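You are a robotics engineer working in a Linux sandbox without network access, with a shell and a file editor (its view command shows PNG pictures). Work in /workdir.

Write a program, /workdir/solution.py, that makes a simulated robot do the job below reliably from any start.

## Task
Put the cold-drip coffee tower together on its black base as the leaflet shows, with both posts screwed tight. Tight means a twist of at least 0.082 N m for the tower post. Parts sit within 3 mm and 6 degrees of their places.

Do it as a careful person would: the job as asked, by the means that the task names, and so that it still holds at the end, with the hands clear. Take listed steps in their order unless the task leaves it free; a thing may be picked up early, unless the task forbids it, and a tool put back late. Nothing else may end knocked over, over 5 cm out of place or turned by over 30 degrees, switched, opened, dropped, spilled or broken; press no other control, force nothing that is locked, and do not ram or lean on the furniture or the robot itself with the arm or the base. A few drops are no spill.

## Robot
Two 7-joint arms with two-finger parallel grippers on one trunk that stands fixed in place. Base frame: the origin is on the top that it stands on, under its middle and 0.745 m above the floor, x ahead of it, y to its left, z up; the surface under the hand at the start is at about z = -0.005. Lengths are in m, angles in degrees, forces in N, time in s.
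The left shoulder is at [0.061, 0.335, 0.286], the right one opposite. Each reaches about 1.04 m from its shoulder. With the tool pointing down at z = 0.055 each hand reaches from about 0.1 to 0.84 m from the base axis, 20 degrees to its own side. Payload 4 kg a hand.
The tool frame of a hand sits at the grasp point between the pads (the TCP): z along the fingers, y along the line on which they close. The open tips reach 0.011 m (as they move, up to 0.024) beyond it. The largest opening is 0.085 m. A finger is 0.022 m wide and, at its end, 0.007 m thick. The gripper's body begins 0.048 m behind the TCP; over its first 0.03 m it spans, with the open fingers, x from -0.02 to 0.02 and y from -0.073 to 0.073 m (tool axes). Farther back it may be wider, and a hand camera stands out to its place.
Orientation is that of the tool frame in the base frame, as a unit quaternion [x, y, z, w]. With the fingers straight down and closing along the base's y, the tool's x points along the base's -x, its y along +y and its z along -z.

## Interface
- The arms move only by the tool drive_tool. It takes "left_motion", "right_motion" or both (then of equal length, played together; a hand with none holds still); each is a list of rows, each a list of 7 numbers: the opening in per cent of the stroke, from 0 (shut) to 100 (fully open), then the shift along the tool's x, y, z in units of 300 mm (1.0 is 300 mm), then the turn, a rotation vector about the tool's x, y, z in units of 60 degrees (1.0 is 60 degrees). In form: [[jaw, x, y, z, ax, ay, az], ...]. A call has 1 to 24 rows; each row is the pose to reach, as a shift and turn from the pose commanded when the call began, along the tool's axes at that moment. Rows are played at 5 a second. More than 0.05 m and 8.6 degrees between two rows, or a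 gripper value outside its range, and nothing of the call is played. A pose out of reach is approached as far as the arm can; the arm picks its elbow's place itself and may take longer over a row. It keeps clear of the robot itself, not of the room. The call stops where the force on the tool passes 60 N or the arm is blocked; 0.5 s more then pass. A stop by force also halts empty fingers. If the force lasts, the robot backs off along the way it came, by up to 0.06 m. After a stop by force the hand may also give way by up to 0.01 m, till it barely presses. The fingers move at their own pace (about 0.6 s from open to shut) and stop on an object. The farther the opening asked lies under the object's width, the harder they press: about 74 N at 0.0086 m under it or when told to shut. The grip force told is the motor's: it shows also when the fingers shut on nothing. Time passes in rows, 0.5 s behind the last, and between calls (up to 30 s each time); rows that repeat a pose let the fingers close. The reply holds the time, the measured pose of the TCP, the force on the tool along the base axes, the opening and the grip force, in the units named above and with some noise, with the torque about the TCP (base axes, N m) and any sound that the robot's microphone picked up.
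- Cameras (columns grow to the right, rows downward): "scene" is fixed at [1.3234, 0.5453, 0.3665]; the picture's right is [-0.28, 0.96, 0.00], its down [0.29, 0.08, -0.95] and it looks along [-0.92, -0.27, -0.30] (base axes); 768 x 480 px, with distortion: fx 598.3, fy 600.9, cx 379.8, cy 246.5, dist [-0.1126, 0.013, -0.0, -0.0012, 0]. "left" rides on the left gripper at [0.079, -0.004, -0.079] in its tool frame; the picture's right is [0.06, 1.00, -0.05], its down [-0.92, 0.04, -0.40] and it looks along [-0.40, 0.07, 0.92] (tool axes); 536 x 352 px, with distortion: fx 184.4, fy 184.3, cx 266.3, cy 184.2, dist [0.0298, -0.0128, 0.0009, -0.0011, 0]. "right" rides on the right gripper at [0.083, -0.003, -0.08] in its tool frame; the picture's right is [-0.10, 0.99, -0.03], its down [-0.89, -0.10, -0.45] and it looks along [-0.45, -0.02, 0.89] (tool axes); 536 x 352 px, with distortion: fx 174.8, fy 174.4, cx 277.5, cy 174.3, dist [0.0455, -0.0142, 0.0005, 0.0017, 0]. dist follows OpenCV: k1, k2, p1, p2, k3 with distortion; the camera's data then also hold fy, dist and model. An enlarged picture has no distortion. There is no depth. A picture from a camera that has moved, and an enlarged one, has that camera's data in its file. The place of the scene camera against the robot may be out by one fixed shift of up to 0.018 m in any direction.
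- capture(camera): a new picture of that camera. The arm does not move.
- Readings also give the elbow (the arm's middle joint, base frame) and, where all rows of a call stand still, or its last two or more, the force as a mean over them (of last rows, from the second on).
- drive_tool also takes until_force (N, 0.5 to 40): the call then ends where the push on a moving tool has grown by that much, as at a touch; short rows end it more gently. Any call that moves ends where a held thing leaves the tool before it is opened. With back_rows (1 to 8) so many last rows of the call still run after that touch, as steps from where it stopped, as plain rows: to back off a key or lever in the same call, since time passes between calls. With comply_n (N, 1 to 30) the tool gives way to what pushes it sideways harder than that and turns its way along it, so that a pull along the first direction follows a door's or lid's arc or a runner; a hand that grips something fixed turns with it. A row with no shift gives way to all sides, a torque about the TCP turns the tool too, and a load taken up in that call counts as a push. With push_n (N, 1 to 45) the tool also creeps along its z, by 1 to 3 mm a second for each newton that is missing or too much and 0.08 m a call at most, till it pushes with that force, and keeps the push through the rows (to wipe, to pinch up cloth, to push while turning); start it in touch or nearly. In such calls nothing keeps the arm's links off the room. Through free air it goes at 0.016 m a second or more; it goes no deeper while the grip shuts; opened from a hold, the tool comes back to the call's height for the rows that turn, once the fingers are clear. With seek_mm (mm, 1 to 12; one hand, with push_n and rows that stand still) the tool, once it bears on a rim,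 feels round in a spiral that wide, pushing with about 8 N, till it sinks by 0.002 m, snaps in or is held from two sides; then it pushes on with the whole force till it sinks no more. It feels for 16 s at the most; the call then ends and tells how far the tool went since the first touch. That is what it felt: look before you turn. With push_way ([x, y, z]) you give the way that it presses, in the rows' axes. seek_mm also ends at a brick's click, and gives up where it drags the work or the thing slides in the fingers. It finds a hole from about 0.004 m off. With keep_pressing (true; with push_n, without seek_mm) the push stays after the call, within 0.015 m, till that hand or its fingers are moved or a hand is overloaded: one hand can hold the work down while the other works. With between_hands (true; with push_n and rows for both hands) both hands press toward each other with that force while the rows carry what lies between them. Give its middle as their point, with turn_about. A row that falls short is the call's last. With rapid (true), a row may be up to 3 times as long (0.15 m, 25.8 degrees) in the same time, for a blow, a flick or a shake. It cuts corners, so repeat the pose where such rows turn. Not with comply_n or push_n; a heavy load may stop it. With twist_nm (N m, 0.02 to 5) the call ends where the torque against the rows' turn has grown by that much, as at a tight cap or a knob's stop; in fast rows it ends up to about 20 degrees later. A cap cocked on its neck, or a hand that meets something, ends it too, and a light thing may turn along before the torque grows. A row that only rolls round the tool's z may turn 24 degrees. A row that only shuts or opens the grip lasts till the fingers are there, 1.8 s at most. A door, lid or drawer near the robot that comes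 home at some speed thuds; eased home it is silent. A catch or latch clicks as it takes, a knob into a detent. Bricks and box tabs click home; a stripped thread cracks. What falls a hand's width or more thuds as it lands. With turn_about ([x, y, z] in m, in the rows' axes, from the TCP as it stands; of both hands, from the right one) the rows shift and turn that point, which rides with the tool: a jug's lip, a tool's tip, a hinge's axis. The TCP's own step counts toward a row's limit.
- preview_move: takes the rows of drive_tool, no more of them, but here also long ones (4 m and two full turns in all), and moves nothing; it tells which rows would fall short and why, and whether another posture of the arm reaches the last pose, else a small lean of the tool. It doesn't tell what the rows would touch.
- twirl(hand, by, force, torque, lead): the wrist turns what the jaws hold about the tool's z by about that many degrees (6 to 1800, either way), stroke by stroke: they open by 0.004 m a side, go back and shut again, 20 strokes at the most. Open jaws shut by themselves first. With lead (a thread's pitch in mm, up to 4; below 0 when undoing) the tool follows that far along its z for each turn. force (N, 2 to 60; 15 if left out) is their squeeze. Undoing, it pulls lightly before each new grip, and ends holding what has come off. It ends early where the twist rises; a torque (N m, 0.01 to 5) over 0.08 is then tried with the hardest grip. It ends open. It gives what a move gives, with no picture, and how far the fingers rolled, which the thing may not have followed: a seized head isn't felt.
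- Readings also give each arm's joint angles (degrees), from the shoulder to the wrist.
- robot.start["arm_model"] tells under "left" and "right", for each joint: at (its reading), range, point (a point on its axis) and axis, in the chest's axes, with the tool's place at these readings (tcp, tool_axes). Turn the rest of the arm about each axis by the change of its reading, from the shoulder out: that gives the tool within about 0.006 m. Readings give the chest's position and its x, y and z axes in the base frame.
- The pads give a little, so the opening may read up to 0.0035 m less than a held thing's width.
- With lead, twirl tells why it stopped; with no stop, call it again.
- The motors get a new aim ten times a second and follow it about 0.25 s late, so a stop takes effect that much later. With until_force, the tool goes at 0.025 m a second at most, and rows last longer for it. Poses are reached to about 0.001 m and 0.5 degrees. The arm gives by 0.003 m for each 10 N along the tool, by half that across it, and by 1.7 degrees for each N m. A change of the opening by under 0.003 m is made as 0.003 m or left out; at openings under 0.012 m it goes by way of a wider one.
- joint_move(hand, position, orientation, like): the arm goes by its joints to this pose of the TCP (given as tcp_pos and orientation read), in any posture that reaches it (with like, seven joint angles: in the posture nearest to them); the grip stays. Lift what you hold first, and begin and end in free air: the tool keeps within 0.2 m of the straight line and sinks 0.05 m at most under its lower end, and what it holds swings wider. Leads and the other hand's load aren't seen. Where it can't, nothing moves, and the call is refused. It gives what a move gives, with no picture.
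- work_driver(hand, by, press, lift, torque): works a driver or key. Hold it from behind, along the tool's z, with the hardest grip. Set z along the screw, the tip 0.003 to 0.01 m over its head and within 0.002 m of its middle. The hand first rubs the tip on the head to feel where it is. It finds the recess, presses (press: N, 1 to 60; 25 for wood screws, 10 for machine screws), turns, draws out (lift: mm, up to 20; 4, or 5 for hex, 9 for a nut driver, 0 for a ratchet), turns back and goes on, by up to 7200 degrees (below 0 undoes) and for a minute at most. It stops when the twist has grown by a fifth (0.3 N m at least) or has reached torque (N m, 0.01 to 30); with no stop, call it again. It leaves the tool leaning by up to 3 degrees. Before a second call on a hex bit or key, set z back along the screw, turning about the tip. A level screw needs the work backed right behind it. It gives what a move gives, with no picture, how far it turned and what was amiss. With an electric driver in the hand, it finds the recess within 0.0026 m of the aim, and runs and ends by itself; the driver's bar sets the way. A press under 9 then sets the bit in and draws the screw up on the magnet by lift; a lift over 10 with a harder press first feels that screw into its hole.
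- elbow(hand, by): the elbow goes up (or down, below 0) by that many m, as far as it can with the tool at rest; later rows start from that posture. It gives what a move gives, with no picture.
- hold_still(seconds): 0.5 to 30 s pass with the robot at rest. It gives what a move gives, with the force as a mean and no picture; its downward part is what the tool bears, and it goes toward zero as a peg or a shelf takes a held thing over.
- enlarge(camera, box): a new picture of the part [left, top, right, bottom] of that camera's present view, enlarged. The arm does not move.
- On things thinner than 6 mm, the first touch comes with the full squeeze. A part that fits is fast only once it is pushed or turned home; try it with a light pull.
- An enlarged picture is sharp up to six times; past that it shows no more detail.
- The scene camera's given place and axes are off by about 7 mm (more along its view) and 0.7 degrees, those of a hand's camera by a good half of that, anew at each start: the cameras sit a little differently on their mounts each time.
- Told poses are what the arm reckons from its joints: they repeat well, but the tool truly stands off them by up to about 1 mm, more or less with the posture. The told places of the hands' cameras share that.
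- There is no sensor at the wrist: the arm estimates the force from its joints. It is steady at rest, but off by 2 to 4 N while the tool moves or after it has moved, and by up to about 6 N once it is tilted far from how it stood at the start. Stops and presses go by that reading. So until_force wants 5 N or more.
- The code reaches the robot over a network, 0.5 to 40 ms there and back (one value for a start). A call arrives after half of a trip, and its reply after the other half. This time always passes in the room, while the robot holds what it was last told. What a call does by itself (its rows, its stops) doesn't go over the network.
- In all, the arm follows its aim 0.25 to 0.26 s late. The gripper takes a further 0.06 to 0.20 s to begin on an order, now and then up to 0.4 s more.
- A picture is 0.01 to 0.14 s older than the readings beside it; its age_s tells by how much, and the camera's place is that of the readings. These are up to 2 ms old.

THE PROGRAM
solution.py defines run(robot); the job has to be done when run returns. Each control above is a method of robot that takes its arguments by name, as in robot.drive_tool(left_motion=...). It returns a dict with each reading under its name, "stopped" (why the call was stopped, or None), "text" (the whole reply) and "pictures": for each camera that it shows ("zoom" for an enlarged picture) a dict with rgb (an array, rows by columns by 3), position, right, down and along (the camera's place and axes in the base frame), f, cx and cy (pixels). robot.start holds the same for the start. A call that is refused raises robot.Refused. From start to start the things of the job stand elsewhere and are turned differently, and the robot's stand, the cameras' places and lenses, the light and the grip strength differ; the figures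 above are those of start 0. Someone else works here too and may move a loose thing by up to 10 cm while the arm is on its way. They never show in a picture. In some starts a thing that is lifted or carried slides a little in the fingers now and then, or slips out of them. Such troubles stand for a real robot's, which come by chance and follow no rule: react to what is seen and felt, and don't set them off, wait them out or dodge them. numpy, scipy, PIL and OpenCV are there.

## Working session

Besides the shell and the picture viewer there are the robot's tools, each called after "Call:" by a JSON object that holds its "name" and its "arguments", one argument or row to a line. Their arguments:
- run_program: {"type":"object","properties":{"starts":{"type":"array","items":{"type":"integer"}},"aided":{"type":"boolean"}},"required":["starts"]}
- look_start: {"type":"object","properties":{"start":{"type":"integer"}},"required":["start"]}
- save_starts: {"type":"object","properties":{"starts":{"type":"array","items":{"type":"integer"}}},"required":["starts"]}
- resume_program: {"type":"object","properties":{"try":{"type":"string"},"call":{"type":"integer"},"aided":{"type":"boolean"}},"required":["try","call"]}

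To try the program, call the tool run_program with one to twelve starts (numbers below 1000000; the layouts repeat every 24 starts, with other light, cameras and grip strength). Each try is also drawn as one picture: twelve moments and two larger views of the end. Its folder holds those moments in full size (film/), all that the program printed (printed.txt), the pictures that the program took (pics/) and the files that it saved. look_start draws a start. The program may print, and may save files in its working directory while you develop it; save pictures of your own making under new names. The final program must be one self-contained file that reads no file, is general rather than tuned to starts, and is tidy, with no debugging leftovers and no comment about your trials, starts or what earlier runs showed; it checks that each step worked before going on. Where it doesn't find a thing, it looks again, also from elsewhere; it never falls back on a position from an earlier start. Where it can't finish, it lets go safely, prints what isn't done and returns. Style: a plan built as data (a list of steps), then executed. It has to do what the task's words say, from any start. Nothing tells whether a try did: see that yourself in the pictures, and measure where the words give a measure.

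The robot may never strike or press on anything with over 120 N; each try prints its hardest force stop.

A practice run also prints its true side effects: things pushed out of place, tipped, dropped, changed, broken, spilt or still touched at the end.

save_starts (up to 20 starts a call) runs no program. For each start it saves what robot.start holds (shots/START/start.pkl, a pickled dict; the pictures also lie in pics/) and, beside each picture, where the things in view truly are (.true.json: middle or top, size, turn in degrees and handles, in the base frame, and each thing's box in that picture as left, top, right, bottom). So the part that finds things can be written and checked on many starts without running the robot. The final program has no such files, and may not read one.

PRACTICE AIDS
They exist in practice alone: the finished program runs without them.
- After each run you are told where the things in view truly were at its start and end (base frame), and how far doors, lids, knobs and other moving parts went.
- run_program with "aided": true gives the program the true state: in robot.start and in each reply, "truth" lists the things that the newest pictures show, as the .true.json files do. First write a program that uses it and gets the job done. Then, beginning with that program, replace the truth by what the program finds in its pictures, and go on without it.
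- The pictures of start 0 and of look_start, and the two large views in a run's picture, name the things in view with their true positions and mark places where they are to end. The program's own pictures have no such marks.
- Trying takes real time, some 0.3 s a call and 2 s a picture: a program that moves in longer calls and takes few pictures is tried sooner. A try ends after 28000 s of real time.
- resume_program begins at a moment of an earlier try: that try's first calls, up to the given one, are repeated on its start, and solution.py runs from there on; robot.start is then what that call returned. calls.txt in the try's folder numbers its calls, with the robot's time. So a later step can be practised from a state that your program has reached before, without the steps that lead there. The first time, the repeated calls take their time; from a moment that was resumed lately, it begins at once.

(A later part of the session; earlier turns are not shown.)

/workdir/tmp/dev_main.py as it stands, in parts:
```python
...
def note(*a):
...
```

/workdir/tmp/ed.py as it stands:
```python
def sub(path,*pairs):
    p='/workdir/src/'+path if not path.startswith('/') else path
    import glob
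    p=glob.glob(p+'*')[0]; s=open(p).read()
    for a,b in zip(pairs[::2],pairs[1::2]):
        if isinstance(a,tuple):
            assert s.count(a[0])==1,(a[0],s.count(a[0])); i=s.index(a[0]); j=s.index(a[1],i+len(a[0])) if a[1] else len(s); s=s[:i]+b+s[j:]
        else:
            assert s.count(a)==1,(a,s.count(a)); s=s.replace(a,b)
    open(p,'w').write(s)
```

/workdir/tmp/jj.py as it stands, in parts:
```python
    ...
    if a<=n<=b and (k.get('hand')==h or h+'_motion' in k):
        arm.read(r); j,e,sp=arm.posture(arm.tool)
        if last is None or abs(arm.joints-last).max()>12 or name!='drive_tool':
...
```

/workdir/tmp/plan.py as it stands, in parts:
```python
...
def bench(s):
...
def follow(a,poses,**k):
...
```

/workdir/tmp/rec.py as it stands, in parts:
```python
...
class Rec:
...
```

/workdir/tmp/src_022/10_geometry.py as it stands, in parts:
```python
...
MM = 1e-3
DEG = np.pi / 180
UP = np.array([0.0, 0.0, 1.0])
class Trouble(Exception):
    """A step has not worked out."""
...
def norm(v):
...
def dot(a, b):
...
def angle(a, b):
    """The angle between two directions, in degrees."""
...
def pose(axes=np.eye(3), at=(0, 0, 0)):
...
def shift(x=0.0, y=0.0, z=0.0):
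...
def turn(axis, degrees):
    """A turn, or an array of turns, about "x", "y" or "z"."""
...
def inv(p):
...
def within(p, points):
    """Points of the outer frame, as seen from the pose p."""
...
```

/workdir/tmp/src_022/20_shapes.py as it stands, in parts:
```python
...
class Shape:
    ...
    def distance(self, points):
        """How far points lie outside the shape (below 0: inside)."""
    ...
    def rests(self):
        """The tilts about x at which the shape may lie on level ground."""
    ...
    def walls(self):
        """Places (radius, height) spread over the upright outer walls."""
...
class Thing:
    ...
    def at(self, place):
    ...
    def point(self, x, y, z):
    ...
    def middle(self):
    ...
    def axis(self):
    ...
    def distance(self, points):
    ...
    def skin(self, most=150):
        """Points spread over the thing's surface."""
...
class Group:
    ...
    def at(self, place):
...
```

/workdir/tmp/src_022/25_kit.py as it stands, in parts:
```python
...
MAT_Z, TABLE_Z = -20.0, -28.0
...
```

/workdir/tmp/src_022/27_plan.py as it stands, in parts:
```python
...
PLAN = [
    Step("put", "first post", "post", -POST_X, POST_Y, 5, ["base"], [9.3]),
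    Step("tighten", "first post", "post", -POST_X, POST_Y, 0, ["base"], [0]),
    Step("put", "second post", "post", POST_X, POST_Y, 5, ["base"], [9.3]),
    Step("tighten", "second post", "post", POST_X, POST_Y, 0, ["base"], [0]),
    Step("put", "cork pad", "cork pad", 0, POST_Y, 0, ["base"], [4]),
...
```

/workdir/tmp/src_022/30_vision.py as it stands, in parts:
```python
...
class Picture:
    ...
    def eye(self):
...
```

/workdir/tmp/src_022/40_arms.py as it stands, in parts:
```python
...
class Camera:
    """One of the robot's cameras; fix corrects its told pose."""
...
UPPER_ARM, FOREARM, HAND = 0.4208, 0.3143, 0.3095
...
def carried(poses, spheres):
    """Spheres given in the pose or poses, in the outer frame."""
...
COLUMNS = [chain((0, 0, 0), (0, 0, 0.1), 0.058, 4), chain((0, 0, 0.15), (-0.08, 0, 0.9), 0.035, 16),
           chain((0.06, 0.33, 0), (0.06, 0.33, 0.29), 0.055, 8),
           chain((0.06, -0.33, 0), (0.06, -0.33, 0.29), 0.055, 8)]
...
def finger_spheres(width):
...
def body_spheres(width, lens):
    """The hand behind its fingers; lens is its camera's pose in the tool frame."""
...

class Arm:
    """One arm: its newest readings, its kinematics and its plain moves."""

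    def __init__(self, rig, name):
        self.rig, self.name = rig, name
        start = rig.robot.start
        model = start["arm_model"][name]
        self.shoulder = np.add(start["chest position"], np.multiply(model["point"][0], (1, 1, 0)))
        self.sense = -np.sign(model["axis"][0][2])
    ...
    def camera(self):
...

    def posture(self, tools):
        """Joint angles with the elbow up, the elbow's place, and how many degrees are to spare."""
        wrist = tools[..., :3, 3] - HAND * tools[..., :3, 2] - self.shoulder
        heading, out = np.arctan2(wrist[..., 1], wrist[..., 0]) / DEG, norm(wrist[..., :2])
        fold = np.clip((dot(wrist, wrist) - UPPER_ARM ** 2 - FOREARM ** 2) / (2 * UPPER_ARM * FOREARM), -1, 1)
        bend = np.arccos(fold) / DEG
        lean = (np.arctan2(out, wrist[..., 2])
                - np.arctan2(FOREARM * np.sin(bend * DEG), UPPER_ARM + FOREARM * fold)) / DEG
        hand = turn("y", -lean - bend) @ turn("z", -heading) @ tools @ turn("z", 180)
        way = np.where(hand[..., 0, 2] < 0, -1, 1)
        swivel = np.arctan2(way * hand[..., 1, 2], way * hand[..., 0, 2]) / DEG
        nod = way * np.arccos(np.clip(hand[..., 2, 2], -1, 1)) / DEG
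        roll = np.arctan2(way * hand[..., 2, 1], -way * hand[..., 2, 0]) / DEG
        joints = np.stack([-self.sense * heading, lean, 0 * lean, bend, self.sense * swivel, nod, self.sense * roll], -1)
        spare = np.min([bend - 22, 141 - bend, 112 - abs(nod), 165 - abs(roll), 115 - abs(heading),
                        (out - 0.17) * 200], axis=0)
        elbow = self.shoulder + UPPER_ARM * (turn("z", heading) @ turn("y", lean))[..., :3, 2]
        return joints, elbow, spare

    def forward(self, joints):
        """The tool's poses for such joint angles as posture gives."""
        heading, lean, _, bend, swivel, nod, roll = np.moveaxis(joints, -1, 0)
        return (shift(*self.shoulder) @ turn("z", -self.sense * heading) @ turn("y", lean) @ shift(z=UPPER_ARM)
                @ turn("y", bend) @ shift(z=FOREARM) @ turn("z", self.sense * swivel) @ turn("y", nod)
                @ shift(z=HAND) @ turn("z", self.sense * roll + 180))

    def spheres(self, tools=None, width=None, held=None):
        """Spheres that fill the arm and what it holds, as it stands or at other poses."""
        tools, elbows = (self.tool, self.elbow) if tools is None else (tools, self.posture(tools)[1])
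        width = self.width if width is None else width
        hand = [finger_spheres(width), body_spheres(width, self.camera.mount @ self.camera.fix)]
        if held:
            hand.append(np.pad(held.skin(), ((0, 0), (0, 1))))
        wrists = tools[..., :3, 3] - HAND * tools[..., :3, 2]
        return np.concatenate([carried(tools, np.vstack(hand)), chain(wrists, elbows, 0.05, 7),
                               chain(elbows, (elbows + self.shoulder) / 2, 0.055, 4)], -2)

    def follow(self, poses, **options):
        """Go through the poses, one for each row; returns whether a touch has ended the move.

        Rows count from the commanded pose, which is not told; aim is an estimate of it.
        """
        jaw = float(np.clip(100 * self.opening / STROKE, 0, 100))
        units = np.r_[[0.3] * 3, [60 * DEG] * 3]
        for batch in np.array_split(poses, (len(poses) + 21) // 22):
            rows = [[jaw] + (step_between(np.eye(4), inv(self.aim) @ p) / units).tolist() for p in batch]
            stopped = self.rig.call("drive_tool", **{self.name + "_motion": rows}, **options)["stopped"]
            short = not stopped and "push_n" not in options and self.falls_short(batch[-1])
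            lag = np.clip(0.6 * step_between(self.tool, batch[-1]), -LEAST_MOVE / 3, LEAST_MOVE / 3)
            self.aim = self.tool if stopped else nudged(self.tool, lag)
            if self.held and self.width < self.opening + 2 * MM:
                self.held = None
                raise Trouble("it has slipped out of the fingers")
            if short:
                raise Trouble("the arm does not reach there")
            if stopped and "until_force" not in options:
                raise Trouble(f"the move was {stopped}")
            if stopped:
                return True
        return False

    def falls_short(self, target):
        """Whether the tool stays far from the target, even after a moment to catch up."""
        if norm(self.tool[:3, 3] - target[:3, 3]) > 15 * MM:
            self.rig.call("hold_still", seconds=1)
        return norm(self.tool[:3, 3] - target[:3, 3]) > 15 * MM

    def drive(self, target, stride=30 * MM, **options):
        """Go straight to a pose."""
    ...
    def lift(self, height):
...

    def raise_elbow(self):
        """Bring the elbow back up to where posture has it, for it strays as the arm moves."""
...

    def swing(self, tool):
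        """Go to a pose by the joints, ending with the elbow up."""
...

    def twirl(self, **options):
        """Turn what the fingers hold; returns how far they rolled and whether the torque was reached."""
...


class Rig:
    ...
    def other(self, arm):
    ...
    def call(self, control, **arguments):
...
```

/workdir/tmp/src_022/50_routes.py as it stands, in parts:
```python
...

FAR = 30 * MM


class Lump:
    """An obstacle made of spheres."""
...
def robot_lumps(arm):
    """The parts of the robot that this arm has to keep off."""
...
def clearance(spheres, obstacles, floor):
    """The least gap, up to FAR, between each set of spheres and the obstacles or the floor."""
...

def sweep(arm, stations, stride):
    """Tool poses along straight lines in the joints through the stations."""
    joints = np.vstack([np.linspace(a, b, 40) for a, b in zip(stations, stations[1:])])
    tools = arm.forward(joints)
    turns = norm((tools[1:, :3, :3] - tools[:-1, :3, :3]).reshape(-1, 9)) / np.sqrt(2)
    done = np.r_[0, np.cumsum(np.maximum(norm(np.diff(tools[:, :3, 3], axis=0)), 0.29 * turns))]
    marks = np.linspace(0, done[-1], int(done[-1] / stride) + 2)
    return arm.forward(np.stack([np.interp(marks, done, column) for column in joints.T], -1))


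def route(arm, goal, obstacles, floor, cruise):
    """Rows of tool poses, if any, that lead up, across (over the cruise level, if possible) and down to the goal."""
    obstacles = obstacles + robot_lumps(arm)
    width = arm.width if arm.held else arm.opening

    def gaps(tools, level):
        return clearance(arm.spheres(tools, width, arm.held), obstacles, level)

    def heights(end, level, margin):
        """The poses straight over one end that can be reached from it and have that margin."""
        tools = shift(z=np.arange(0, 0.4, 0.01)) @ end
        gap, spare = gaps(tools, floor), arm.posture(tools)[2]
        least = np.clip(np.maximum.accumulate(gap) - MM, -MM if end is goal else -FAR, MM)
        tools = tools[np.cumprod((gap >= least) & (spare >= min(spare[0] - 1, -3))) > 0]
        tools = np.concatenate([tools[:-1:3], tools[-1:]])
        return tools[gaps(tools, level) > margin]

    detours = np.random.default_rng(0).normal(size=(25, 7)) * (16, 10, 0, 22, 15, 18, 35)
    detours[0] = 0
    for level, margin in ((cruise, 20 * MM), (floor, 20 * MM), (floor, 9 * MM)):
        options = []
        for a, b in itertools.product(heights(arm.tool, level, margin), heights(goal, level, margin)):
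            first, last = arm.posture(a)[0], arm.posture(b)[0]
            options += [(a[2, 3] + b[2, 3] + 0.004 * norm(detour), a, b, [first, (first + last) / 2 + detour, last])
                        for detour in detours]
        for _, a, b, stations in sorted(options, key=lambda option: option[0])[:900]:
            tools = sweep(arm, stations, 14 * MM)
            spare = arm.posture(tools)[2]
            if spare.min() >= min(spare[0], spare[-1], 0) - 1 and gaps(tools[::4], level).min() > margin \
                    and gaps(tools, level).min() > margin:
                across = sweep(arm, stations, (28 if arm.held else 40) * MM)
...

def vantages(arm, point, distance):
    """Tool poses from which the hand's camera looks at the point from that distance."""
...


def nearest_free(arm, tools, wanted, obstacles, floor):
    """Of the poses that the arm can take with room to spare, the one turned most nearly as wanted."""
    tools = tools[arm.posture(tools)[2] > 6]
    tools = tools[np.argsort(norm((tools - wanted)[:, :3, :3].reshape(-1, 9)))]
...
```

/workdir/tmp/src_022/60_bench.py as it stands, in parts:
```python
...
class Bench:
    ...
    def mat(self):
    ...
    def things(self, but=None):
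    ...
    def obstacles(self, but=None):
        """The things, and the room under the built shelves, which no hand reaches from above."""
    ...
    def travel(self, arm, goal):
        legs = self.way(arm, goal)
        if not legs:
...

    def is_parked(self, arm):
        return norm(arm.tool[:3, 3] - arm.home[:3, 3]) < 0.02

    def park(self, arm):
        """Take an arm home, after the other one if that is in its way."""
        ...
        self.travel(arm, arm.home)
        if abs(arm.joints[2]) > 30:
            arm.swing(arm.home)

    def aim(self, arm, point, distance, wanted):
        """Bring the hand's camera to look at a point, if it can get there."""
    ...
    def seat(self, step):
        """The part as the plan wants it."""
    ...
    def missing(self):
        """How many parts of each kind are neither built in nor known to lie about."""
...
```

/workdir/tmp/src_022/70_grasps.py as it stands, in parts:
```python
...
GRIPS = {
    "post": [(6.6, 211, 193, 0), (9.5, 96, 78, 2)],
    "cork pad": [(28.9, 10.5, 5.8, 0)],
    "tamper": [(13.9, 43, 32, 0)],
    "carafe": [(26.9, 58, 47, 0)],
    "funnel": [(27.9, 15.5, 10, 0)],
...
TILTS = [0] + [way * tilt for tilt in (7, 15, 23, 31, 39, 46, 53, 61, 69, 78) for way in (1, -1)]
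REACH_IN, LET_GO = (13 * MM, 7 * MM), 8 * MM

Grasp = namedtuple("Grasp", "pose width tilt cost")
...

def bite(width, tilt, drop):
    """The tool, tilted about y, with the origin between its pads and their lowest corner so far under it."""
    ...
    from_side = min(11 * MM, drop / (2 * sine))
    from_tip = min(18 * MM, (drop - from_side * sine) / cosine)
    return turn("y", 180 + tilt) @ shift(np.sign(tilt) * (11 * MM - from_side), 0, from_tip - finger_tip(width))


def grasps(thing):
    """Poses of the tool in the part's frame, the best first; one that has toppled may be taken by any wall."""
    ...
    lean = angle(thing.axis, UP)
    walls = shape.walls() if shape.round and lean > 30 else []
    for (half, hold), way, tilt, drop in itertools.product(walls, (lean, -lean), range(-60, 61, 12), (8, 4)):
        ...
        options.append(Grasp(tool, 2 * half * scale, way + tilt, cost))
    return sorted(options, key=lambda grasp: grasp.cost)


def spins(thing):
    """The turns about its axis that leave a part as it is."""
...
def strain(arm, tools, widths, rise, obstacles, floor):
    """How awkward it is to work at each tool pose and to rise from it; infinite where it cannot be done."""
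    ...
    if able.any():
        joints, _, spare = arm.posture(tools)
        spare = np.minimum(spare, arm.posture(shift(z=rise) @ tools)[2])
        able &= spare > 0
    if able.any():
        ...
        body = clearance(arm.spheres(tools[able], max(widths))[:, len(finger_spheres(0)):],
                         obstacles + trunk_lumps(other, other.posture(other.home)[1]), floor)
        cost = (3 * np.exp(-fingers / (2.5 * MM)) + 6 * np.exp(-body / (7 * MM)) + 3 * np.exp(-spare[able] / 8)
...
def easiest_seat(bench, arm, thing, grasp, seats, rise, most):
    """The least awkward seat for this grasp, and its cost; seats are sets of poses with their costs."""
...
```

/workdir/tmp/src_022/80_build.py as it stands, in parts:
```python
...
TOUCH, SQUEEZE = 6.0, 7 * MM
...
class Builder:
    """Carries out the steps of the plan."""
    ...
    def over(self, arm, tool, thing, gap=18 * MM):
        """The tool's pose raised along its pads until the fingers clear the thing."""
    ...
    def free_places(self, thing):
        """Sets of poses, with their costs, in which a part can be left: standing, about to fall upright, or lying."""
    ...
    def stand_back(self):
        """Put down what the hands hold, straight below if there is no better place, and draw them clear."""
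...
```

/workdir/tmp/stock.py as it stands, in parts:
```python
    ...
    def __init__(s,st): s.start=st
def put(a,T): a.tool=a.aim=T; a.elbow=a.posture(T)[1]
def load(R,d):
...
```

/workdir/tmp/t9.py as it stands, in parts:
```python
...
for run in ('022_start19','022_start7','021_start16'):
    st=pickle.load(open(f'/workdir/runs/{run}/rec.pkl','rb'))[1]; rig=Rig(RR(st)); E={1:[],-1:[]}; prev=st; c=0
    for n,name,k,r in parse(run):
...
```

```bash
cd /workdir/tmp && cat > k1.py <<'E'
from stock import *
R=Rec(sys.argv[1]); d=R.stocks[int(sys.argv[2])]; B=load(R,d)
th=[t for t in B.loose if t.kind==sys.argv[3] and t.axis[2]<0.8][0]; print(th.middle,th.axis,list(B.built))
U=Builder(B); step=next(s for s in PLAN if s.name==sys.argv[4]); seat=B.seat(step)
seats=[(seat.pose@spins(seat),0)]
fp=[p for p in U.free_places(th) if p[0][0][2,2]>0.99]
print(len(fp),[round(c,1) for _,c in fp])
for g in grasps(th):
    row=[]
    for arm in B.rig.arms.values():
        hand = np.vstack([finger_spheres(g.width + MM), body_spheres(g.width, arm.camera.mount)])
        own=clearance(carried(th.pose @ g.pose, hand), [th], -1)
        T=th.pose@spins(th)@g.pose
        p=strain(arm,T,(g.width,g.width+7*MM),0.06,B.obstacles(th),B.floor).min()
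        k=T[:,2,2].argmin()
        f=clearance(carried(T[k],finger_spheres(g.width)),B.obstacles(th),B.floor); b=clearance(arm.spheres(T[k:k+1],g.width)[:,len(finger_spheres(0)):],B.obstacles(th),B.floor)[0]
        row+=[own/MM,f/MM,b/MM,arm.posture(T[k])[2],p,easiest_seat(B,arm,th,g,seats,0.05,np.inf)[1],easiest_seat(B,arm,th,g,fp,0.06,np.inf)[1]]
    print('%5.0f %4.1f'%(g.tilt,g.cost),np.round(row,1))
E
python k1.py 022_start6 -4 knob "second knob"
```

```text
[0.54 0.05 0.02] [-0.5   0.87  0.  ] ['first post', 'second post', 'cork pad', 'tamper', 'carafe', 'funnel', 'dark shelf', 'cup', 'basket', 'spreader', 'pale shelf', 'valve', 'first knob']
8 [np.float64(0.7), np.float64(0.7), np.float64(0.7), np.float64(0.7), np.float64(0.8), np.float64(0.8), np.float64(0.8), np.float64(0.8)]
    0  0.0 [  0.5   1.5 -35.8  13.1   inf   1.1   1.2   0.5   1.5 -35.8 -22.    inf   0.6   1.3]
    7  0.3 [  0.5   1.2 -74.9   0.2   inf   0.6   1.2   0.5   1.2 -74.2 -22.    inf   0.5   1.2]
   -7  0.3 [  0.5   1.2 -21.9  20.3   inf   1.    1.2   0.5   1.2 -21.9 -22.    inf   0.7   1.2]
   15  0.6 [  0.5   1.4 -55.6  -2.4   inf   0.4   1.1   0.5   1.4 -54.7 -22.    inf   0.5   1.2]
  -15  0.6 [  0.5   1.4 -11.1  19.7   inf   0.9   1.2   0.5   1.4 -11.1 -22.    inf   0.8   1.2]
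   23  0.9 [  0.5   0.6 -36.3  -6.2   inf   0.4   1.2   0.5   0.6 -35.3 -22.    inf   0.5   1.5]
  -23  0.9 [  0.5   0.6   3.6  17.4   6.8   0.9   1.3   0.5   0.6   1.6 -22.    inf   0.8   1.2]
   31  1.2 [  0.5  -1.1 -22.7 -11.4   inf   0.4   1.2   0.5  -1.1 -23.7   1.3   inf   0.6   1.6]
  -31  1.2 [ 0.5 -1.1 15.8 16.9  inf  1.   1.4  0.5 -1.1 15.8  1.3  inf  0.8  1.4]
   39  1.6 [  0.5  -1.6  -4.6 -11.6   inf   0.5   1.3   0.5  -1.6  -3.3  12.3   inf   0.9   1.7]
  -39  1.6 [ 0.5 -1.6 20.  18.1  inf  1.1  1.4  0.5 -1.6 20.  12.3  inf  0.8  1.5]
   46  1.8 [ 0.5 -1.6 13.3 -2.8  inf  0.7  1.3  0.5 -1.6 14.7 19.6  inf  1.   1.7]
  -46  1.8 [ 0.5 -1.6 23.7 20.6  inf  1.3  1.6  0.5 -1.6 23.7 19.6  inf  0.9  2. ]
   53  2.1 [ 0.5 -1.5 27.  11.4  inf  1.3  1.5  0.5 -1.5 27.  25.6  inf  1.1  1.8]
  -53  2.1 [ 0.5 -1.5 27.  24.3  inf  1.5  4.4  0.5 -1.5 27.  25.6  inf  0.9  inf]
   61  2.4 [ 0.5 -1.6 30.  29.8  inf  2.2  1.8  0.5 -1.6 30.  31.4  inf  1.2  2.1]
  -61  2.4 [ 0.5 -1.6 30.  29.8  inf  2.1  inf  0.5 -1.6 30.  31.4  inf  1.   inf]
   69  2.8 [ 0.5 -2.8 30.  36.4  inf  2.9  3.1  0.5 -2.8 30.  36.3  inf  1.6  4.9]
  -69  2.8 [ 0.5 -2.8 30.  36.4  inf  2.7  inf  0.5 -2.8 30.  36.3  inf  1.2  inf]
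   78  3.1 [ 0.5 -7.2 27.8 31.2  inf  5.2  inf  0.5 -7.2 27.8 40.7  inf  2.7  inf]
  -78  3.1 [ 0.5 -7.2 27.8 45.   inf  5.   inf  0.5 -7.2 27.8 40.7  inf  2.1  inf]
   90  4.2 [ 0.5  4.5 30.  14.8  1.4  inf  inf  0.5  4.5 30.  44.7  0.8  inf  inf]
  -90  4.2 [ 0.5  4.5 30.  58.8  0.7  inf  inf  0.5  4.5 30.  44.7  0.9  inf  inf]
   78  4.4 [ 0.5  5.1 30.  29.5  1.   inf  inf  0.5  5.1 30.  41.   0.8  inf  inf]
  102  4.4 [ 0.5  5.1 30.   9.   1.9  inf  inf  0.5  5.1 30.  46.4  0.8  inf  inf]
 -102  4.4 [ 0.5  5.1 30.  42.8  0.6  inf  inf  0.5  5.1 30.  46.4  0.8  inf  inf]
  -78  4.4 [ 0.5  5.1 30.  46.6  0.7  inf  inf  0.5  5.1 30.  41.   0.9  inf  inf]
   66  4.7 [ 0.5  5.6 30.  35.2  1.   inf  inf  0.5  5.6 30.  35.4  0.8  inf  inf]
  114  4.7 [ 0.5  5.6 30.   7.1  2.1  inf  inf  0.5  5.6 30.  46.3  0.9  inf  inf]
 -114  4.7 [ 0.5  5.6 30.  22.9  0.9  inf  inf  0.5  5.6 30.  46.3  0.8  inf  inf]
  -66  4.7 [ 0.5  5.6 30.  35.2  1.   inf  inf  0.5  5.6 30.  35.4  0.9  inf  inf]
   54  4.9 [ 0.5  5.9 30.  18.4  1.5  inf  inf  0.5  5.9 30.  28.2  0.8  inf  inf]
  126  4.9 [  0.5   5.9  30.  -11.7   5.7   inf   inf   0.5   5.9  30.   43.2   1.    inf   inf]
 -126  4.9 [  0.5   5.9  30.  -11.7   5.3   inf   inf   0.5   5.9  30.   44.5   0.8   inf   inf]
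  -54  4.9 [ 0.5  5.9 30.  26.4  1.1  inf  inf  0.5  5.9 30.  28.2  1.   inf  inf]
   42  5.1 [ 0.5  5.9 10.2 -5.8  5.   inf  inf  0.5  5.9 11.6 18.4  2.2  inf  inf]
  138  5.1 [  0.5   5.9  -3.5 -22.    inf   inf   inf   0.5   5.9  29.   35.3   1.1   inf   inf]
 -138  5.1 [  0.5   5.9  -3.5 -22.    inf   inf   inf   0.5   5.9  11.6  39.2   1.9   inf   inf]
  -42  5.1 [ 0.5  5.9 29.  20.3  1.   inf  inf  0.5  5.9 29.  18.4  1.3  inf  inf]
   90  5.2 [ 0.5  8.5 30.  14.8  1.   inf  inf  0.5  8.5 30.  44.6  0.4  inf  inf]
  -90  5.2 [ 0.5  8.5 30.  58.7  0.3  inf  inf  0.5  8.5 30.  44.6  0.5  inf  inf]
   30  5.4 [  0.5   5.7 -21.  -12.5   inf   inf   inf   0.5   5.7 -19.8   4.7   inf   inf   inf]
  150  5.4 [  0.5   5.7 -15.1 -26.3   inf   inf   inf   0.5   5.7  21.9  30.1   1.4   inf   inf]
 -150  5.4 [  0.5   5.7 -21.  -26.3   inf   inf   inf   0.5   5.7 -19.8  30.1   inf   inf   inf]
  -30  5.4 [ 0.5  5.7 21.9 17.8  1.3  inf  inf  0.5  5.7 21.9  4.7  2.9  inf  inf]
   78  5.4 [ 0.5  9.1 30.  29.2  0.7  inf  inf  0.5  9.1 30.  40.9  0.5  inf  inf]
  102  5.4 [ 0.5  9.1 30.   9.   1.6  inf  inf  0.5  9.1 30.  46.3  0.5  inf  inf]
 -102  5.4 [ 0.5  9.1 30.  42.8  0.3  inf  inf  0.5  9.1 30.  46.3  0.5  inf  inf]
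  -78  5.4 [ 0.5  9.1 30.  46.8  0.4  inf  inf  0.5  9.1 30.  40.9  0.6  inf  inf]
   66  5.7 [ 0.5  9.6 30.  35.9  0.8  inf  inf  0.5  9.6 30.  35.7  0.5  inf  inf]
  114  5.7 [ 0.5  9.6 30.   7.2  1.8  inf  inf  0.5  9.6 30.  46.3  0.6  inf  inf]
 -114  5.7 [ 0.5  9.6 30.  23.5  0.6  inf  inf  0.5  9.6 30.  46.3  0.5  inf  inf]
  -66  5.7 [ 0.5  9.6 30.  35.9  0.8  inf  inf  0.5  9.6 30.  35.7  0.7  inf  inf]
   54  5.9 [ 0.5  9.9 30.  20.   1.3  inf  inf  0.5  9.9 30.  28.4  0.6  inf  inf]
  126  5.9 [ 0.5  9.9 30.  -9.7  5.   inf  inf  0.5  9.9 30.  43.6  0.7  inf  inf]
 -126  5.9 [ 0.5  9.9 30.  -9.7  4.6  inf  inf  0.5  9.9 30.  44.6  0.6  inf  inf]
  -54  5.9 [ 0.5  9.9 30.  26.6  0.8  inf  inf  0.5  9.9 30.  28.4  0.8  inf  inf]
   42  6.1 [ 0.5  9.9 14.2 -5.2  3.7  inf  inf  0.5  9.9 15.6 18.5  1.4  inf  inf]
  138  6.1 [  0.5   9.9  -2.7 -22.    inf   inf   inf   0.5   9.9  30.   35.6   0.8   inf   inf]
 -138  6.1 [  0.5   9.9  -2.7 -22.    inf   inf   inf   0.5   9.9  15.6  39.    1.2   inf   inf]
  -42  6.1 [ 0.5  9.9 30.  20.1  0.8  inf  inf  0.5  9.9 30.  18.5  1.1  inf  inf]
   30  6.4 [  0.5   9.7 -17.  -12.6   inf   inf   inf   0.5   9.7 -15.8   4.3   inf   inf   inf]
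  150  6.4 [  0.5   9.7 -15.5 -26.6   inf   inf   inf   0.5   9.7  25.9  29.7   1.    inf   inf]
 -150  6.4 [  0.5   9.7 -17.  -26.6   inf   inf   inf   0.5   9.7 -15.8  29.7   inf   inf   inf]
  -30  6.4 [ 0.5  9.7 25.9 17.3  1.   inf  inf  0.5  9.7 25.9  4.3  2.6  inf  inf]
```

```bash
cd /workdir/tmp && cat > e1.py <<'E'
from ed import sub
sub('40_',
('    def posture(self, tools):','    def forward(self'),
'''    def posture(self, tools, like=np.zeros(7)):
        """Joint angles with the elbow up and the wrist turned most nearly as in like."""
        wrist = tools[..., :3, 3] - HAND * tools[..., :3, 2] - self.shoulder
        heading = np.arctan2(wrist[..., 1], wrist[..., 0]) / DEG
        fold = np.clip((dot(wrist, wrist) - UPPER_ARM ** 2 - FOREARM ** 2) / (2 * UPPER_ARM * FOREARM), -1, 1)
        bend = np.arccos(fold) / DEG
        lean = (np.arctan2(norm(wrist[..., :2]), wrist[..., 2])
                - np.arctan2(FOREARM * np.sin(bend * DEG), UPPER_ARM + FOREARM * fold)) / DEG
        hand = (turn("z", -self.sense * like[4]) @ turn("y", -lean - bend) @ turn("z", -heading)
                @ tools @ turn("z", 180 - self.sense * like[6]))
        way = np.where(hand[..., 0, 2] < 0, -1, 1)
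        swivel = like[4] + self.sense * np.arctan2(way * hand[..., 1, 2], way * hand[..., 0, 2]) / DEG
        nod = way * np.arccos(np.clip(hand[..., 2, 2], -1, 1)) / DEG
        roll = like[6] + self.sense * np.arctan2(way * hand[..., 2, 1], -way * hand[..., 2, 0]) / DEG
        return np.stack([-self.sense * heading, lean, 0 * lean, bend, swivel, nod, roll], -1)

    def elbows(self, tools):
        """The elbow's places for these poses of the tool."""
        joints = self.posture(tools)
        upper = turn("z", -self.sense * joints[..., 0]) @ turn("y", joints[..., 1])
        return self.shoulder + UPPER_ARM * upper[..., :3, 2]

''',
'(tools, self.posture(tools)[1])','(tools, self.elbows(tools))',
'class Arm:','''def leeway(joints):
    """How many degrees the joints have to spare, with the wrist well out from the shoulder."""
    heading, lean, _, bend, swivel, nod, roll = np.moveaxis(joints, -1, 0)
    out = UPPER_ARM * np.sin(lean * DEG) + FOREARM * np.sin((lean + bend) * DEG)
    return np.min([115 - abs(heading), bend - 22, 141 - bend, 165 - abs(swivel), 112 - abs(nod), 165 - abs(roll),
                   (out - 0.17) * 200], axis=0)


class Arm:''',
'''            if self.held and self.width < self.opening + 2 * MM:
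                self.held = None
                raise Trouble("it has slipped out of the fingers")
''','''            self.check_grip()
''',
'    def falls_short(self, target):','''    def check_grip(self):
        if self.held and self.width < self.opening + 2 * MM:
            self.held = None
            raise Trouble("it has slipped out of the fingers")

    def falls_short(self, target):''',
('    def raise_elbow(self):','    def twirl(self'),
'''    def swing(self, joints):
        """Go by the joints to such angles as posture gives; returns whether the robot has found a way."""
        tool = self.forward(joints)
        try:
            reply = self.rig.call("joint_move", hand=self.name, position=tool[:3, 3].tolist(), like=joints.tolist(),
                                  orientation=Rotation.from_matrix(tool[:3, :3]).as_quat().tolist())
        except Trouble:
            note("REFUSED swing", self.name, self.joints, joints)
            return False
        self.aim = self.tool
        self.check_grip()
        if reply["stopped"]:
            raise Trouble(f"the move was {reply['stopped']}")
        return True

''')
sub('50_',
('def sweep(arm','def vantages'),
'''def sweep(arm, stations, stride):
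    """Joint angles on straight lines through the stations, so close that the tool makes steps of about stride."""
    joints = np.vstack([np.linspace(a, b, 40) for a, b in zip(stations, stations[1:])])
    tools = arm.forward(joints)
    turns = norm((tools[1:, :3, :3] - tools[:-1, :3, :3]).reshape(-1, 9)) / np.sqrt(2)
    done = np.r_[0, np.cumsum(np.maximum(norm(np.diff(tools[:, :3, 3], axis=0)), 0.29 * turns))]
    marks = np.linspace(0, done[-1], int(done[-1] / stride) + 2)
    return np.stack([np.interp(marks, done, column) for column in joints.T], -1)


def stages(stations):
    """The stations with more between them, so that no swing from one to the next is a wide one."""
    return np.vstack([stations[0]] + [np.linspace(a, b, int(np.max(np.abs(b - a) / WIDEST_SWING)) + 2)[1:]
                                      for a, b in zip(stations, stations[1:])])


def route(arm, goal, obstacles, floor, cruise):
    """Joint angles, if any, that lead from over the tool to over the goal; above the cruise level, if possible."""
    obstacles = obstacles + robot_lumps(arm)
    width = arm.width if arm.held else arm.opening

    def gaps(tools, level):
        return clearance(arm.spheres(tools, width, arm.held), obstacles, level)

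    def heights(end, like, level, margin):
        """The heights straight over one end that can be reached from it and have that margin, with their postures."""
        tools = shift(z=np.arange(0, 0.4, 0.01)) @ end
        gap, spare = gaps(tools, floor), leeway(arm.posture(tools, like))
        least = np.clip(np.maximum.accumulate(gap) - MM, -MM if end is goal else -FAR, MM)
        tools = tools[np.cumprod((gap >= least) & (spare >= min(spare[0] - 1, -3))) > 0]
        tools = np.concatenate([tools[:-1:3], tools[-1:]])
        return [(tool[2, 3], arm.posture(tool, like)) for tool in tools[gaps(tools, level) > margin]]

    detours = np.random.default_rng(0).normal(size=(25, 7)) * (16, 10, 0, 22, 15, 18, 35)
    for level, margin in ((cruise, 20 * MM), (floor, 20 * MM), (floor, 9 * MM)):
        options = []
        for (a, first), (b, last) in itertools.product(heights(arm.tool, arm.joints, level, margin),
                                                       heights(goal, arm.posture(goal), level, margin)):
            options += [(a + b, [first, last])]
            options += [(a + b + 0.004 * norm(detour), [first, (first + last) / 2 + detour, last]) for detour in detours]
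        for _, stations in sorted(options, key=lambda option: option[0])[:900]:
            joints = sweep(arm, stations, 14 * MM)
            tools, spare = arm.forward(joints), leeway(joints)
            if spare.min() >= min(spare[0], spare[-1], 0) - 1 and gaps(tools[::4], level).min() > margin \\
                    and gaps(tools, level).min() > margin:
                return list(stages(stations))
    return []


''',
'FAR = 30 * MM\n','FAR = 30 * MM\nWIDEST_SWING = (45, 25, 45, 35, 60, 45, 100)\n',
'tools[arm.posture(tools)[2] > 6]','tools[leeway(arm.posture(tools)) > 6]')
sub('60_',
('        legs = self.way(arm, goal)','    def is_parked'),
'''        stations = self.way(arm, goal)
        if not stations:
            raise Trouble("there is no free way for the arm")
        arm.drive(arm.forward(stations[0]))
        note("   travel", arm.name, len(stations) - 1, np.round(arm.joints - stations[0]))
        for stage in zip(stations, stations[1:]):
            if not arm.swing(stage[1]):
                arm.follow(arm.forward(sweep(arm, stage, 28 * MM)))
        if norm(arm.aim[:3, 3] - goal[:3, 3]) > 3 * MM:
            arm.drive(goal, 25 * MM)

''',
'''        if abs(arm.joints[2]) > 30:
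            arm.swing(arm.home)
''','',
'''            arm.swing(arm.home)
        pictures =''','''            arm.swing(arm.posture(arm.home))
        for arm in rig.arms.values():
            self.park(arm)
        pictures =''')
sub('70_',
'''        joints, _, spare = arm.posture(tools)
        spare = np.minimum(spare, arm.posture(shift(z=rise) @ tools)[2])
''','''        joints = arm.posture(tools)
        spare = np.minimum(leeway(joints), leeway(arm.posture(shift(z=rise) @ tools, joints.T)))
''',
'other.posture(other.home)[1]','other.elbows(other.home)',
'def bite(width, tilt, drop):','def bite(width, tilt, drop, depth=18 * MM):',
'min(18 * MM, (drop','min(depth, (drop',
('    walls = shape.walls()','    return sorted(options'),
'''    walls = shape.walls() + [GRIPS[thing.kind][0][:2]] if shape.round and lean > 30 else []
    for (half, hold), way, tilt, reach in itertools.product(walls, (lean, -lean), range(-60, 61, 12), SIDE_BITES):
        tool = shift(z=hold * scale) @ turn("y", way) @ bite(2 * half * scale, tilt, *np.multiply(reach, MM))
        cost = 6 - min(reach) / 4 + abs(tilt) / 50 + abs(hold - shape.middle[2]) / 25 + (shape.girth - half) / 10
        options.append(Grasp(tool, 2 * half * scale, way + tilt, cost))
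''',
'REACH_IN, LET_GO =','SIDE_BITES = [(8, 18), (4, 18), (22, 3)]\nREACH_IN, LET_GO =')
E
python e1.py; grep -n "posture(" ../src/* *.py | grep -v "^e1" | cut -c1-170; sed -i 's/a.elbow=a.posture(T)\[1\]/a.elbow=a.elbows(T); a.joints=a.posture(T)/' stock.py; sed -i 's/arm.posture(T\[k\])\[2\]/leeway(arm.posture(T[k]))/' k1.py; sed -i 's/j,e,sp=arm.posture(arm.tool)/j,e=arm.posture(arm.tool),arm.elbows(arm.tool)/' jj.py; python k1.py 022_start6 -4 knob "second knob" | awk '{n=gsub(/inf/,"inf"); if(n<3) print}' | tail -30; cat plan.py
```

```text
../src/40_arms.py:173:    def posture(self, tools, like=np.zeros(7)):
../src/40_arms.py:191:        joints = self.posture(tools)
../src/50_routes.py:74:        gap, spare = gaps(tools, floor), leeway(arm.posture(tools, like))
../src/50_routes.py:78:        return [(tool[2, 3], arm.posture(tool, like)) for tool in tools[gaps(tools, level) > margin]]
../src/50_routes.py:84:                                                       heights(goal, arm.posture(goal), level, margin)):
../src/50_routes.py:107:    tools = tools[leeway(arm.posture(tools)) > 6]
../src/60_bench.py:176:            arm.swing(arm.posture(arm.home))
../src/70_grasps.py:63:        joints = arm.posture(tools)
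../src/70_grasps.py:64:        spare = np.minimum(leeway(joints), leeway(arm.posture(shift(z=rise) @ tools, joints.T)))
jj.py:8:        arm.read(r); j,e,sp=arm.posture(arm.tool)
k1.py:17:        row+=[own/MM,f/MM,b/MM,arm.posture(T[k])[2],p,easiest_seat(B,arm,th,g,seats,0.05,np.inf)[1],easiest_seat(B,arm,th,g,fp,0.06,np.inf)[1]]
main_survey.py:18:        if st: print(arm.name,len(rows),st,np.round(arm.posture(T)[0]),np.round(arm.joints-arm.posture(T)[0]),np.round(step_between(T,arm.tool)/([MM]*3+
plan.py:8:def put(a,T): a.tool=a.aim=T; a.elbow=a.posture(T)[1]
stock.py:6:def put(a,T): a.tool=a.aim=T; a.elbow=a.posture(T)[1]
  -23  0.9 [  0.5   0.6   3.6  17.4   6.8   0.9   1.3   0.5   0.6   1.6 -22.    inf   0.8   1.2]
   31  1.2 [  0.5  -1.1 -22.7 -11.4   inf   0.4   1.2   0.5  -1.1 -23.7   1.3   inf   0.6   1.6]
  -31  1.2 [ 0.5 -1.1 15.8 16.9  inf  1.   1.4  0.5 -1.1 15.8  1.3  inf  0.8  1.4]
   39  1.6 [  0.5  -1.6  -4.6 -11.6   inf   0.5   1.3   0.5  -1.6  -3.3  12.3   inf   0.9   1.7]
  -39  1.6 [ 0.5 -1.6 20.  18.1  inf  1.1  1.4  0.5 -1.6 20.  12.3  inf  0.8  1.5]
   46  1.8 [ 0.5 -1.6 13.3 -2.8  inf  0.7  1.3  0.5 -1.6 14.7 19.6  inf  1.   1.7]
  -46  1.8 [ 0.5 -1.6 23.7 20.6  inf  1.3  1.6  0.5 -1.6 23.7 19.6  inf  0.9  2. ]
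   53  2.1 [ 0.5 -1.5 27.  11.4  inf  1.3  1.5  0.5 -1.5 27.  25.6  inf  1.1  1.8]
   61  2.4 [ 0.5 -1.6 30.  29.8  inf  2.2  1.8  0.5 -1.6 30.  31.4  inf  1.2  2.1]
   69  2.8 [ 0.5 -2.8 30.  36.4  inf  2.9  3.1  0.5 -2.8 30.  36.3  inf  1.6  4.9]
   78  4.3 [ 0.5  5.1 30.  30.   1.   5.5  inf  0.5  5.1 30.  40.7  0.8  4.   inf]
  -78  4.3 [ 0.5  5.1 30.  45.9  0.7  5.3  inf  0.5  5.1 30.  40.7  0.9  3.4  inf]
   66  4.5 [ 0.5  5.6 30.  34.6  1.   4.3  5.   0.5  5.6 30.  35.   0.8  3.7  6.5]
  -66  4.5 [ 0.5  5.6 30.  34.6  1.   4.1  inf  0.5  5.6 30.  35.   0.9  3.4  inf]
   90  5.0 [ 0.5  8.5 30.  15.   1.   7.9  inf  0.5  8.5 30.  44.4  0.4  4.9  inf]
  -90  5.0 [ 0.5  8.5 30.  59.4  0.3  7.7  inf  0.5  8.5 30.  44.4  0.5  3.6  inf]
   90  5.3 [ 0.5  9.5 30.  15.   1.   7.5  inf  0.5  9.5 30.  44.4  0.4  4.8  inf]
  -90  5.3 [ 0.5  9.5 30.  59.5  0.2  7.3  inf  0.5  9.5 30.  44.4  0.4  3.5  inf]
   78  5.5 [ 0.5  7.9 30.  29.9  0.8  4.5  inf  0.5  7.9 30.  40.6  0.5  3.4  inf]
  -78  5.5 [ 0.5  7.9 30.  45.9  0.4  4.4  inf  0.5  7.9 30.  40.6  0.6  2.8  inf]
   66  5.8 [ 0.5  6.4 30.  34.4  1.   3.   3.7  0.5  6.4 30.  34.8  0.7  2.5  4.7]
  -66  5.8 [ 0.5  6.4 30.  34.4  1.   2.9  inf  0.5  6.4 30.  34.8  0.8  2.2  inf]
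   54  6.0 [ 0.5  5.  30.  16.4  1.7  2.3  2.3  0.5  5.  30.  26.8  1.   1.7  2.6]
  -54  6.0 [ 0.5  5.  30.  25.2  1.2  2.2  inf  0.5  5.  30.  26.8  1.2  1.5  inf]
   42  6.2 [ 0.5  3.7  8.1 -7.3  6.7  1.1  1.6  0.5  3.7  9.4 16.1  3.   1.3  2. ]
  -42  6.2 [ 0.5  3.7 26.9 19.1  1.5  1.5  1.8  0.5  3.7 26.9 16.1  1.8  1.1  1.9]
   30  6.5 [  0.5   2.7 -23.5 -11.    inf   0.5   1.3   0.5   2.7 -22.8  -0.1   inf   0.7   1.7]
  -30  6.5 [ 0.5  2.7 18.9 16.7  2.3  1.   1.5  0.5  2.7 18.9 -0.1  inf  0.9  1.4]
   30  6.6 [  0.5   2.7 -23.5 -11.4   inf   1.8   2.6   0.5   2.7 -22.8   1.6   inf   2.1   2.9]
  -30  6.6 [ 0.5  2.7 18.9 17.2  2.2  2.4  2.7  0.5  2.7 18.9  1.6  4.5  2.1  2.7]
from lib import *
import lib
def bench(s):
    d=pickle.load(open(f'/workdir/tmp/bench{s}.pkl','rb')); B=Bench(Rig(FakeRobot(s)))
    B.fixed=[Thing(*t) for t in d['fixed']]; B.loose=[B.settled(Thing(*t)) for t in d['loose']]; B.base=B.fixed[0]; B.floor=d['floor']
    for a in B.rig.arms.values(): put(a,a.home)
    return B
def put(a,T): a.tool=a.aim=T; a.elbow=a.posture(T)[1]
def follow(a,poses,**k):
    put(a,poses[-1]); a.width=a.opening if not a.held else a.width
Arm.follow=follow
if __name__=='__main__':
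  for s in map(int,sys.argv[1:]):
    B=bench(s); U=Builder(B); out=[]; t0=time.time(); lib.note=lambda *a:out.append(' '.join('%.1f'%x if isinstance(x,float) else str(x) for x in a[1:]))
    for st in PLAN:
      try:
        seat=B.seat(st)
        if st.action=='tighten':
            p=B.built[st.name]; c=choose(B,p,[(p.pose@spins(p),0)],0.06,0,0); h=B.rig.other(c.arm); put(h,h.home); put(c.arm,p.pose@c.spin@c.grasp.pose); U.hold_down(h); h.lift(0.03); B.park(h); put(c.arm,c.arm.home); continue
        P=[t for t in B.loose if t.kind==st.kind]; c=U.best_choice(P,lambda t:[(shift(z=h*MM)@seat.pose@spins(seat),h/8) for h in st.short],st.rims[0]*seat.scale+0.03)
        out.append(st.kind[:4]+(':NONE' if c is None else ':%s%d%s(%.1f)'%(c.arm.name[0],c.grasp.tilt,'/%d+%d'%(c.grasp.pose[0,3]/MM,round((c.seat[2,3]-seat.pose[2,3])/MM)) if 'shelf' in st.kind else '',c.cost)))
        [B.loose.remove(t) for t in ([c.thing] if c else P[:1])]; B.built[st.name]=seat
      except Trouble as e: out.append('!!'+str(e)); B.built[st.name]=seat
    print(s,'%.0fs'%(time.time()-t0),*out)
```

```bash
cd /workdir/tmp && cat > dry.py <<'E'
"""dry.py plain|lying seed runs... : planning only"""
from stock import *
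def first_state(run):
    p=f'/workdir/tmp/st_{run}.pkl'
    if not os.path.exists(p):
        f=open(f'/workdir/runs/{run}/rec.pkl','rb')
        while 1:
            r=pickle.load(f)
            if r[0]=='start': st=r[1]
            if r[0]=='state': break
        pickle.dump((st,r[2]),open(p,'wb'))
    st,d=pickle.load(open(p,'rb')); R=type('R',(),dict(start=st)); return load(R,d)
W=dict(low=99,sw=0,t=0)
def follow(a,poses,**k):
    for p in poses:
        a.joints=a.posture(p,a.joints if abs(a.joints[5])>15 else a.ref); W['low']=min(W['low'],leeway(a.joints))
        if abs(a.joints[5])>15: a.ref=a.joints
    a.tool=a.aim=poses[-1]; a.elbow=a.elbows(a.tool)
    if not a.held: a.width=a.opening
def swing(a,j):
    W['sw']+=1; W['t']+=0.8+abs(j-a.joints).max()/20
    a.tool=a.aim=a.forward(j); a.joints=a.ref=j; a.elbow=a.elbows(a.tool); return True
Arm.follow=follow; Arm.swing=swing; Arm.ref=np.zeros(7)
Builder.sight=lambda *a:None; Builder.watch_base=lambda *a:None; Builder.weigh_up=lambda *a:None; Camera.close_up=lambda *a:None
Builder.measure=lambda s,arm,step,rim:s.bench.seat(step).pose
Arm.settle=lambda a,t,*k:a.drive(t)
def pick(self,c):
    c.thing.pose=c.thing.pose@c.spin; self.reach(c.arm,c.thing,c.grasp.pose,c.opening); c.arm.width=c.grasp.width; c.arm.opening=c.grasp.width-SQUEEZE
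    self.bench.loose.remove(c.thing); c.arm.held=c.thing.at(inv(c.arm.tool)@c.thing.pose); c.arm.lift(0.055)
Builder.pick=pick
Builder.inspect=lambda s,arm,step:arm.drive(s.over(arm,arm.tool,s.bench.built[step.name]))
def lower(s,arm,seat,h,*a):
    arm.drive(shift(z=seat[2,3]+max(h,0)-arm.load.pose[2,3])@arm.tool); return max(0,-h)
Builder.lower=lower
Arm.twirl=lambda *a,**k:(0,True)
def look(s):
    s.stand_back(); t=s.bench.loose[-1]
    if angle(t.axis,UP)<78 and t.kind!='valve': t.pose=pose(np.eye(3),(*t.middle[:2],s.bench.base.point(0,0,MAT_Z)[2]))
Builder.look_again=look
def lay(B,t,rng):
    sh=t.shape; rests=[0]*(t.kind not in('post','valve'))+(sh.rests() if sh.round else [])
    seat=B.base.middle
    for k in range(3000):
        tilt=rng.choice(rests); xy=(t.middle+(seat-t.middle)*rng.random()**2)[:2]+rng.normal(size=2)*(0.05+k*1e-4)
        n=t.at(turn('z',rng.random()*360)@turn('x',tilt)); n=n.at(shift(*(xy-n.middle[:2]),0)@n.pose)
        on=(np.abs(within(B.mat.pose,n.skin())[:,:2])<B.mat.shape.stretch*t.scale).all(1)
        if on.any() and not on.all(): continue
        n=n.at(shift(z=B.base.point(0,0,MAT_Z if on.all() else TABLE_Z)[2]-n.skin(None)[:,2].min())@n.pose)
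        if min(o.distance(n.skin()).min() for o in B.things(t) if o.kind!='mat')>0.5*MM and Lump(np.vstack(COLUMNS)).distance(n.skin()).min()>0: t.pose=n.pose; return tilt
if __name__=='__main__':
  for run in sys.argv[3:]:
    B=first_state(run); U=Builder(B); t0=time.time(); W.update(sw=0,t=0); out=[]; log=[]
    rng=np.random.default_rng([int(sys.argv[2]),int(run.split('start')[1])])
    lib.note=lambda *a:log.append(a)
    if B.missing(): print(run,'missing',dict(B.missing())); continue
    for st in PLAN:
        W['low']=99; log.clear(); P=[t for t in B.loose if t.kind==st.kind]; info=''; hide=[]
        if sys.argv[1]=='lying' and st.action=='put':
            U.stand_back(); tilt=lay(B,P[0],rng); info='tilt %s at %s'%(tilt and round(tilt),np.round(within(B.base.pose,P[0].middle)[:2]/MM)); hide=P[1:]
            for h in hide: B.loose.remove(h); B.fixed.append(h)
            pickle.dump(dict(fixed=[(t.kind,t.pose,t.scale) for t in B.fixed],loose=[(t.kind,t.pose,t.scale) for t in B.loose],built={k:(t.kind,t.pose,t.scale) for k,t in B.built.items()}),open(f'/tmp/dry_{run}_{sys.argv[2]}_{st.name}.pkl','wb'))
        for U.attempt in (0,2,3):
            try: getattr(U,st.action)(st); break
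            except Trouble as e:
                out.append(f'\n   {st.action} {st.name} {info}: {e}')
                try: U.stand_back()
                except Trouble as e:
                    out.append(f' / back: {e}')
                    for a in B.rig.arms.values():
                        if a.held: B.loose.append(a.load); a.held=None
                        put(a,a.home)
        else:
            out.append(' FAILED'); B.built[st.name]=B.seat(st); [B.loose.remove(t) for t in [t for t in B.loose if t.kind==st.kind][:st.action=='put']]
        n=sum('aside' in a for a in log if len(a)>1 and isinstance(a[1],str) and a[1]=='aside')
        if n>1: out.append(f'\n   {st.name} {info}: {n} asides')
        if W['low']<-4: out.append(f'\n   {st.name} leeway {W["low"]:.0f}')
        for h in hide: B.fixed.remove(h); B.loose.append(h)
    print(run,'%.0fs swings %d %.0fs'%(time.time()-t0,W['sw'],W['t']),*out,flush=True)
E
A="018_start0 018_start1 018_start10 018_start18 018_start2 018_start20 018_start3 018_start5 021_start12 021_start13"; Bq="021_start14 021_start15 021_start16 022_start17 022_start19 022_start22 022_start6 022_start7 021_start8 022_start9"
(timeout 560 python dry.py plain 0 $A > o0 2>&1 &  timeout 560 python dry.py plain 0 $Bq > o1 2>&1; wait); cat o0 o1
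```

```text
018_start0 13s swings 87 221s 
   cup leeway -22 
   put valve : there is no free way for the arm 
   put valve : there is no free way for the arm
018_start1 17s swings 64 152s
018_start10 16s swings 80 195s
018_start18 15s swings 70 167s
018_start2 15s swings 64 167s
018_start20 15s swings 75 182s
018_start3 14s swings 63 148s
018_start5 15s swings 80 212s
021_start12 15s swings 92 230s 
   put cup : there is no free way for the arm 
   put cup : there is no free way for the arm
021_start13 16s swings 77 189s
021_start14 17s swings 79 216s 
   put basket : there is no free way for the arm
021_start15 21s swings 81 210s
021_start16 15s swings 79 195s
022_start17 15s swings 87 228s
022_start19 20s swings 88 228s 
   tighten second post : there is no free way for the arm 
   tighten second post : there is no free way for the arm 
   tighten second post : there is no free way for the arm  FAILED
022_start22 16s swings 79 197s
022_start6 13s swings 67 144s
022_start7 15s swings 71 177s
021_start8 missing {'lid': 1}
022_start9 17s swings 80 190s 
   put cup : there is no free way for the arm 
   put cup : there is no free way for the arm
```

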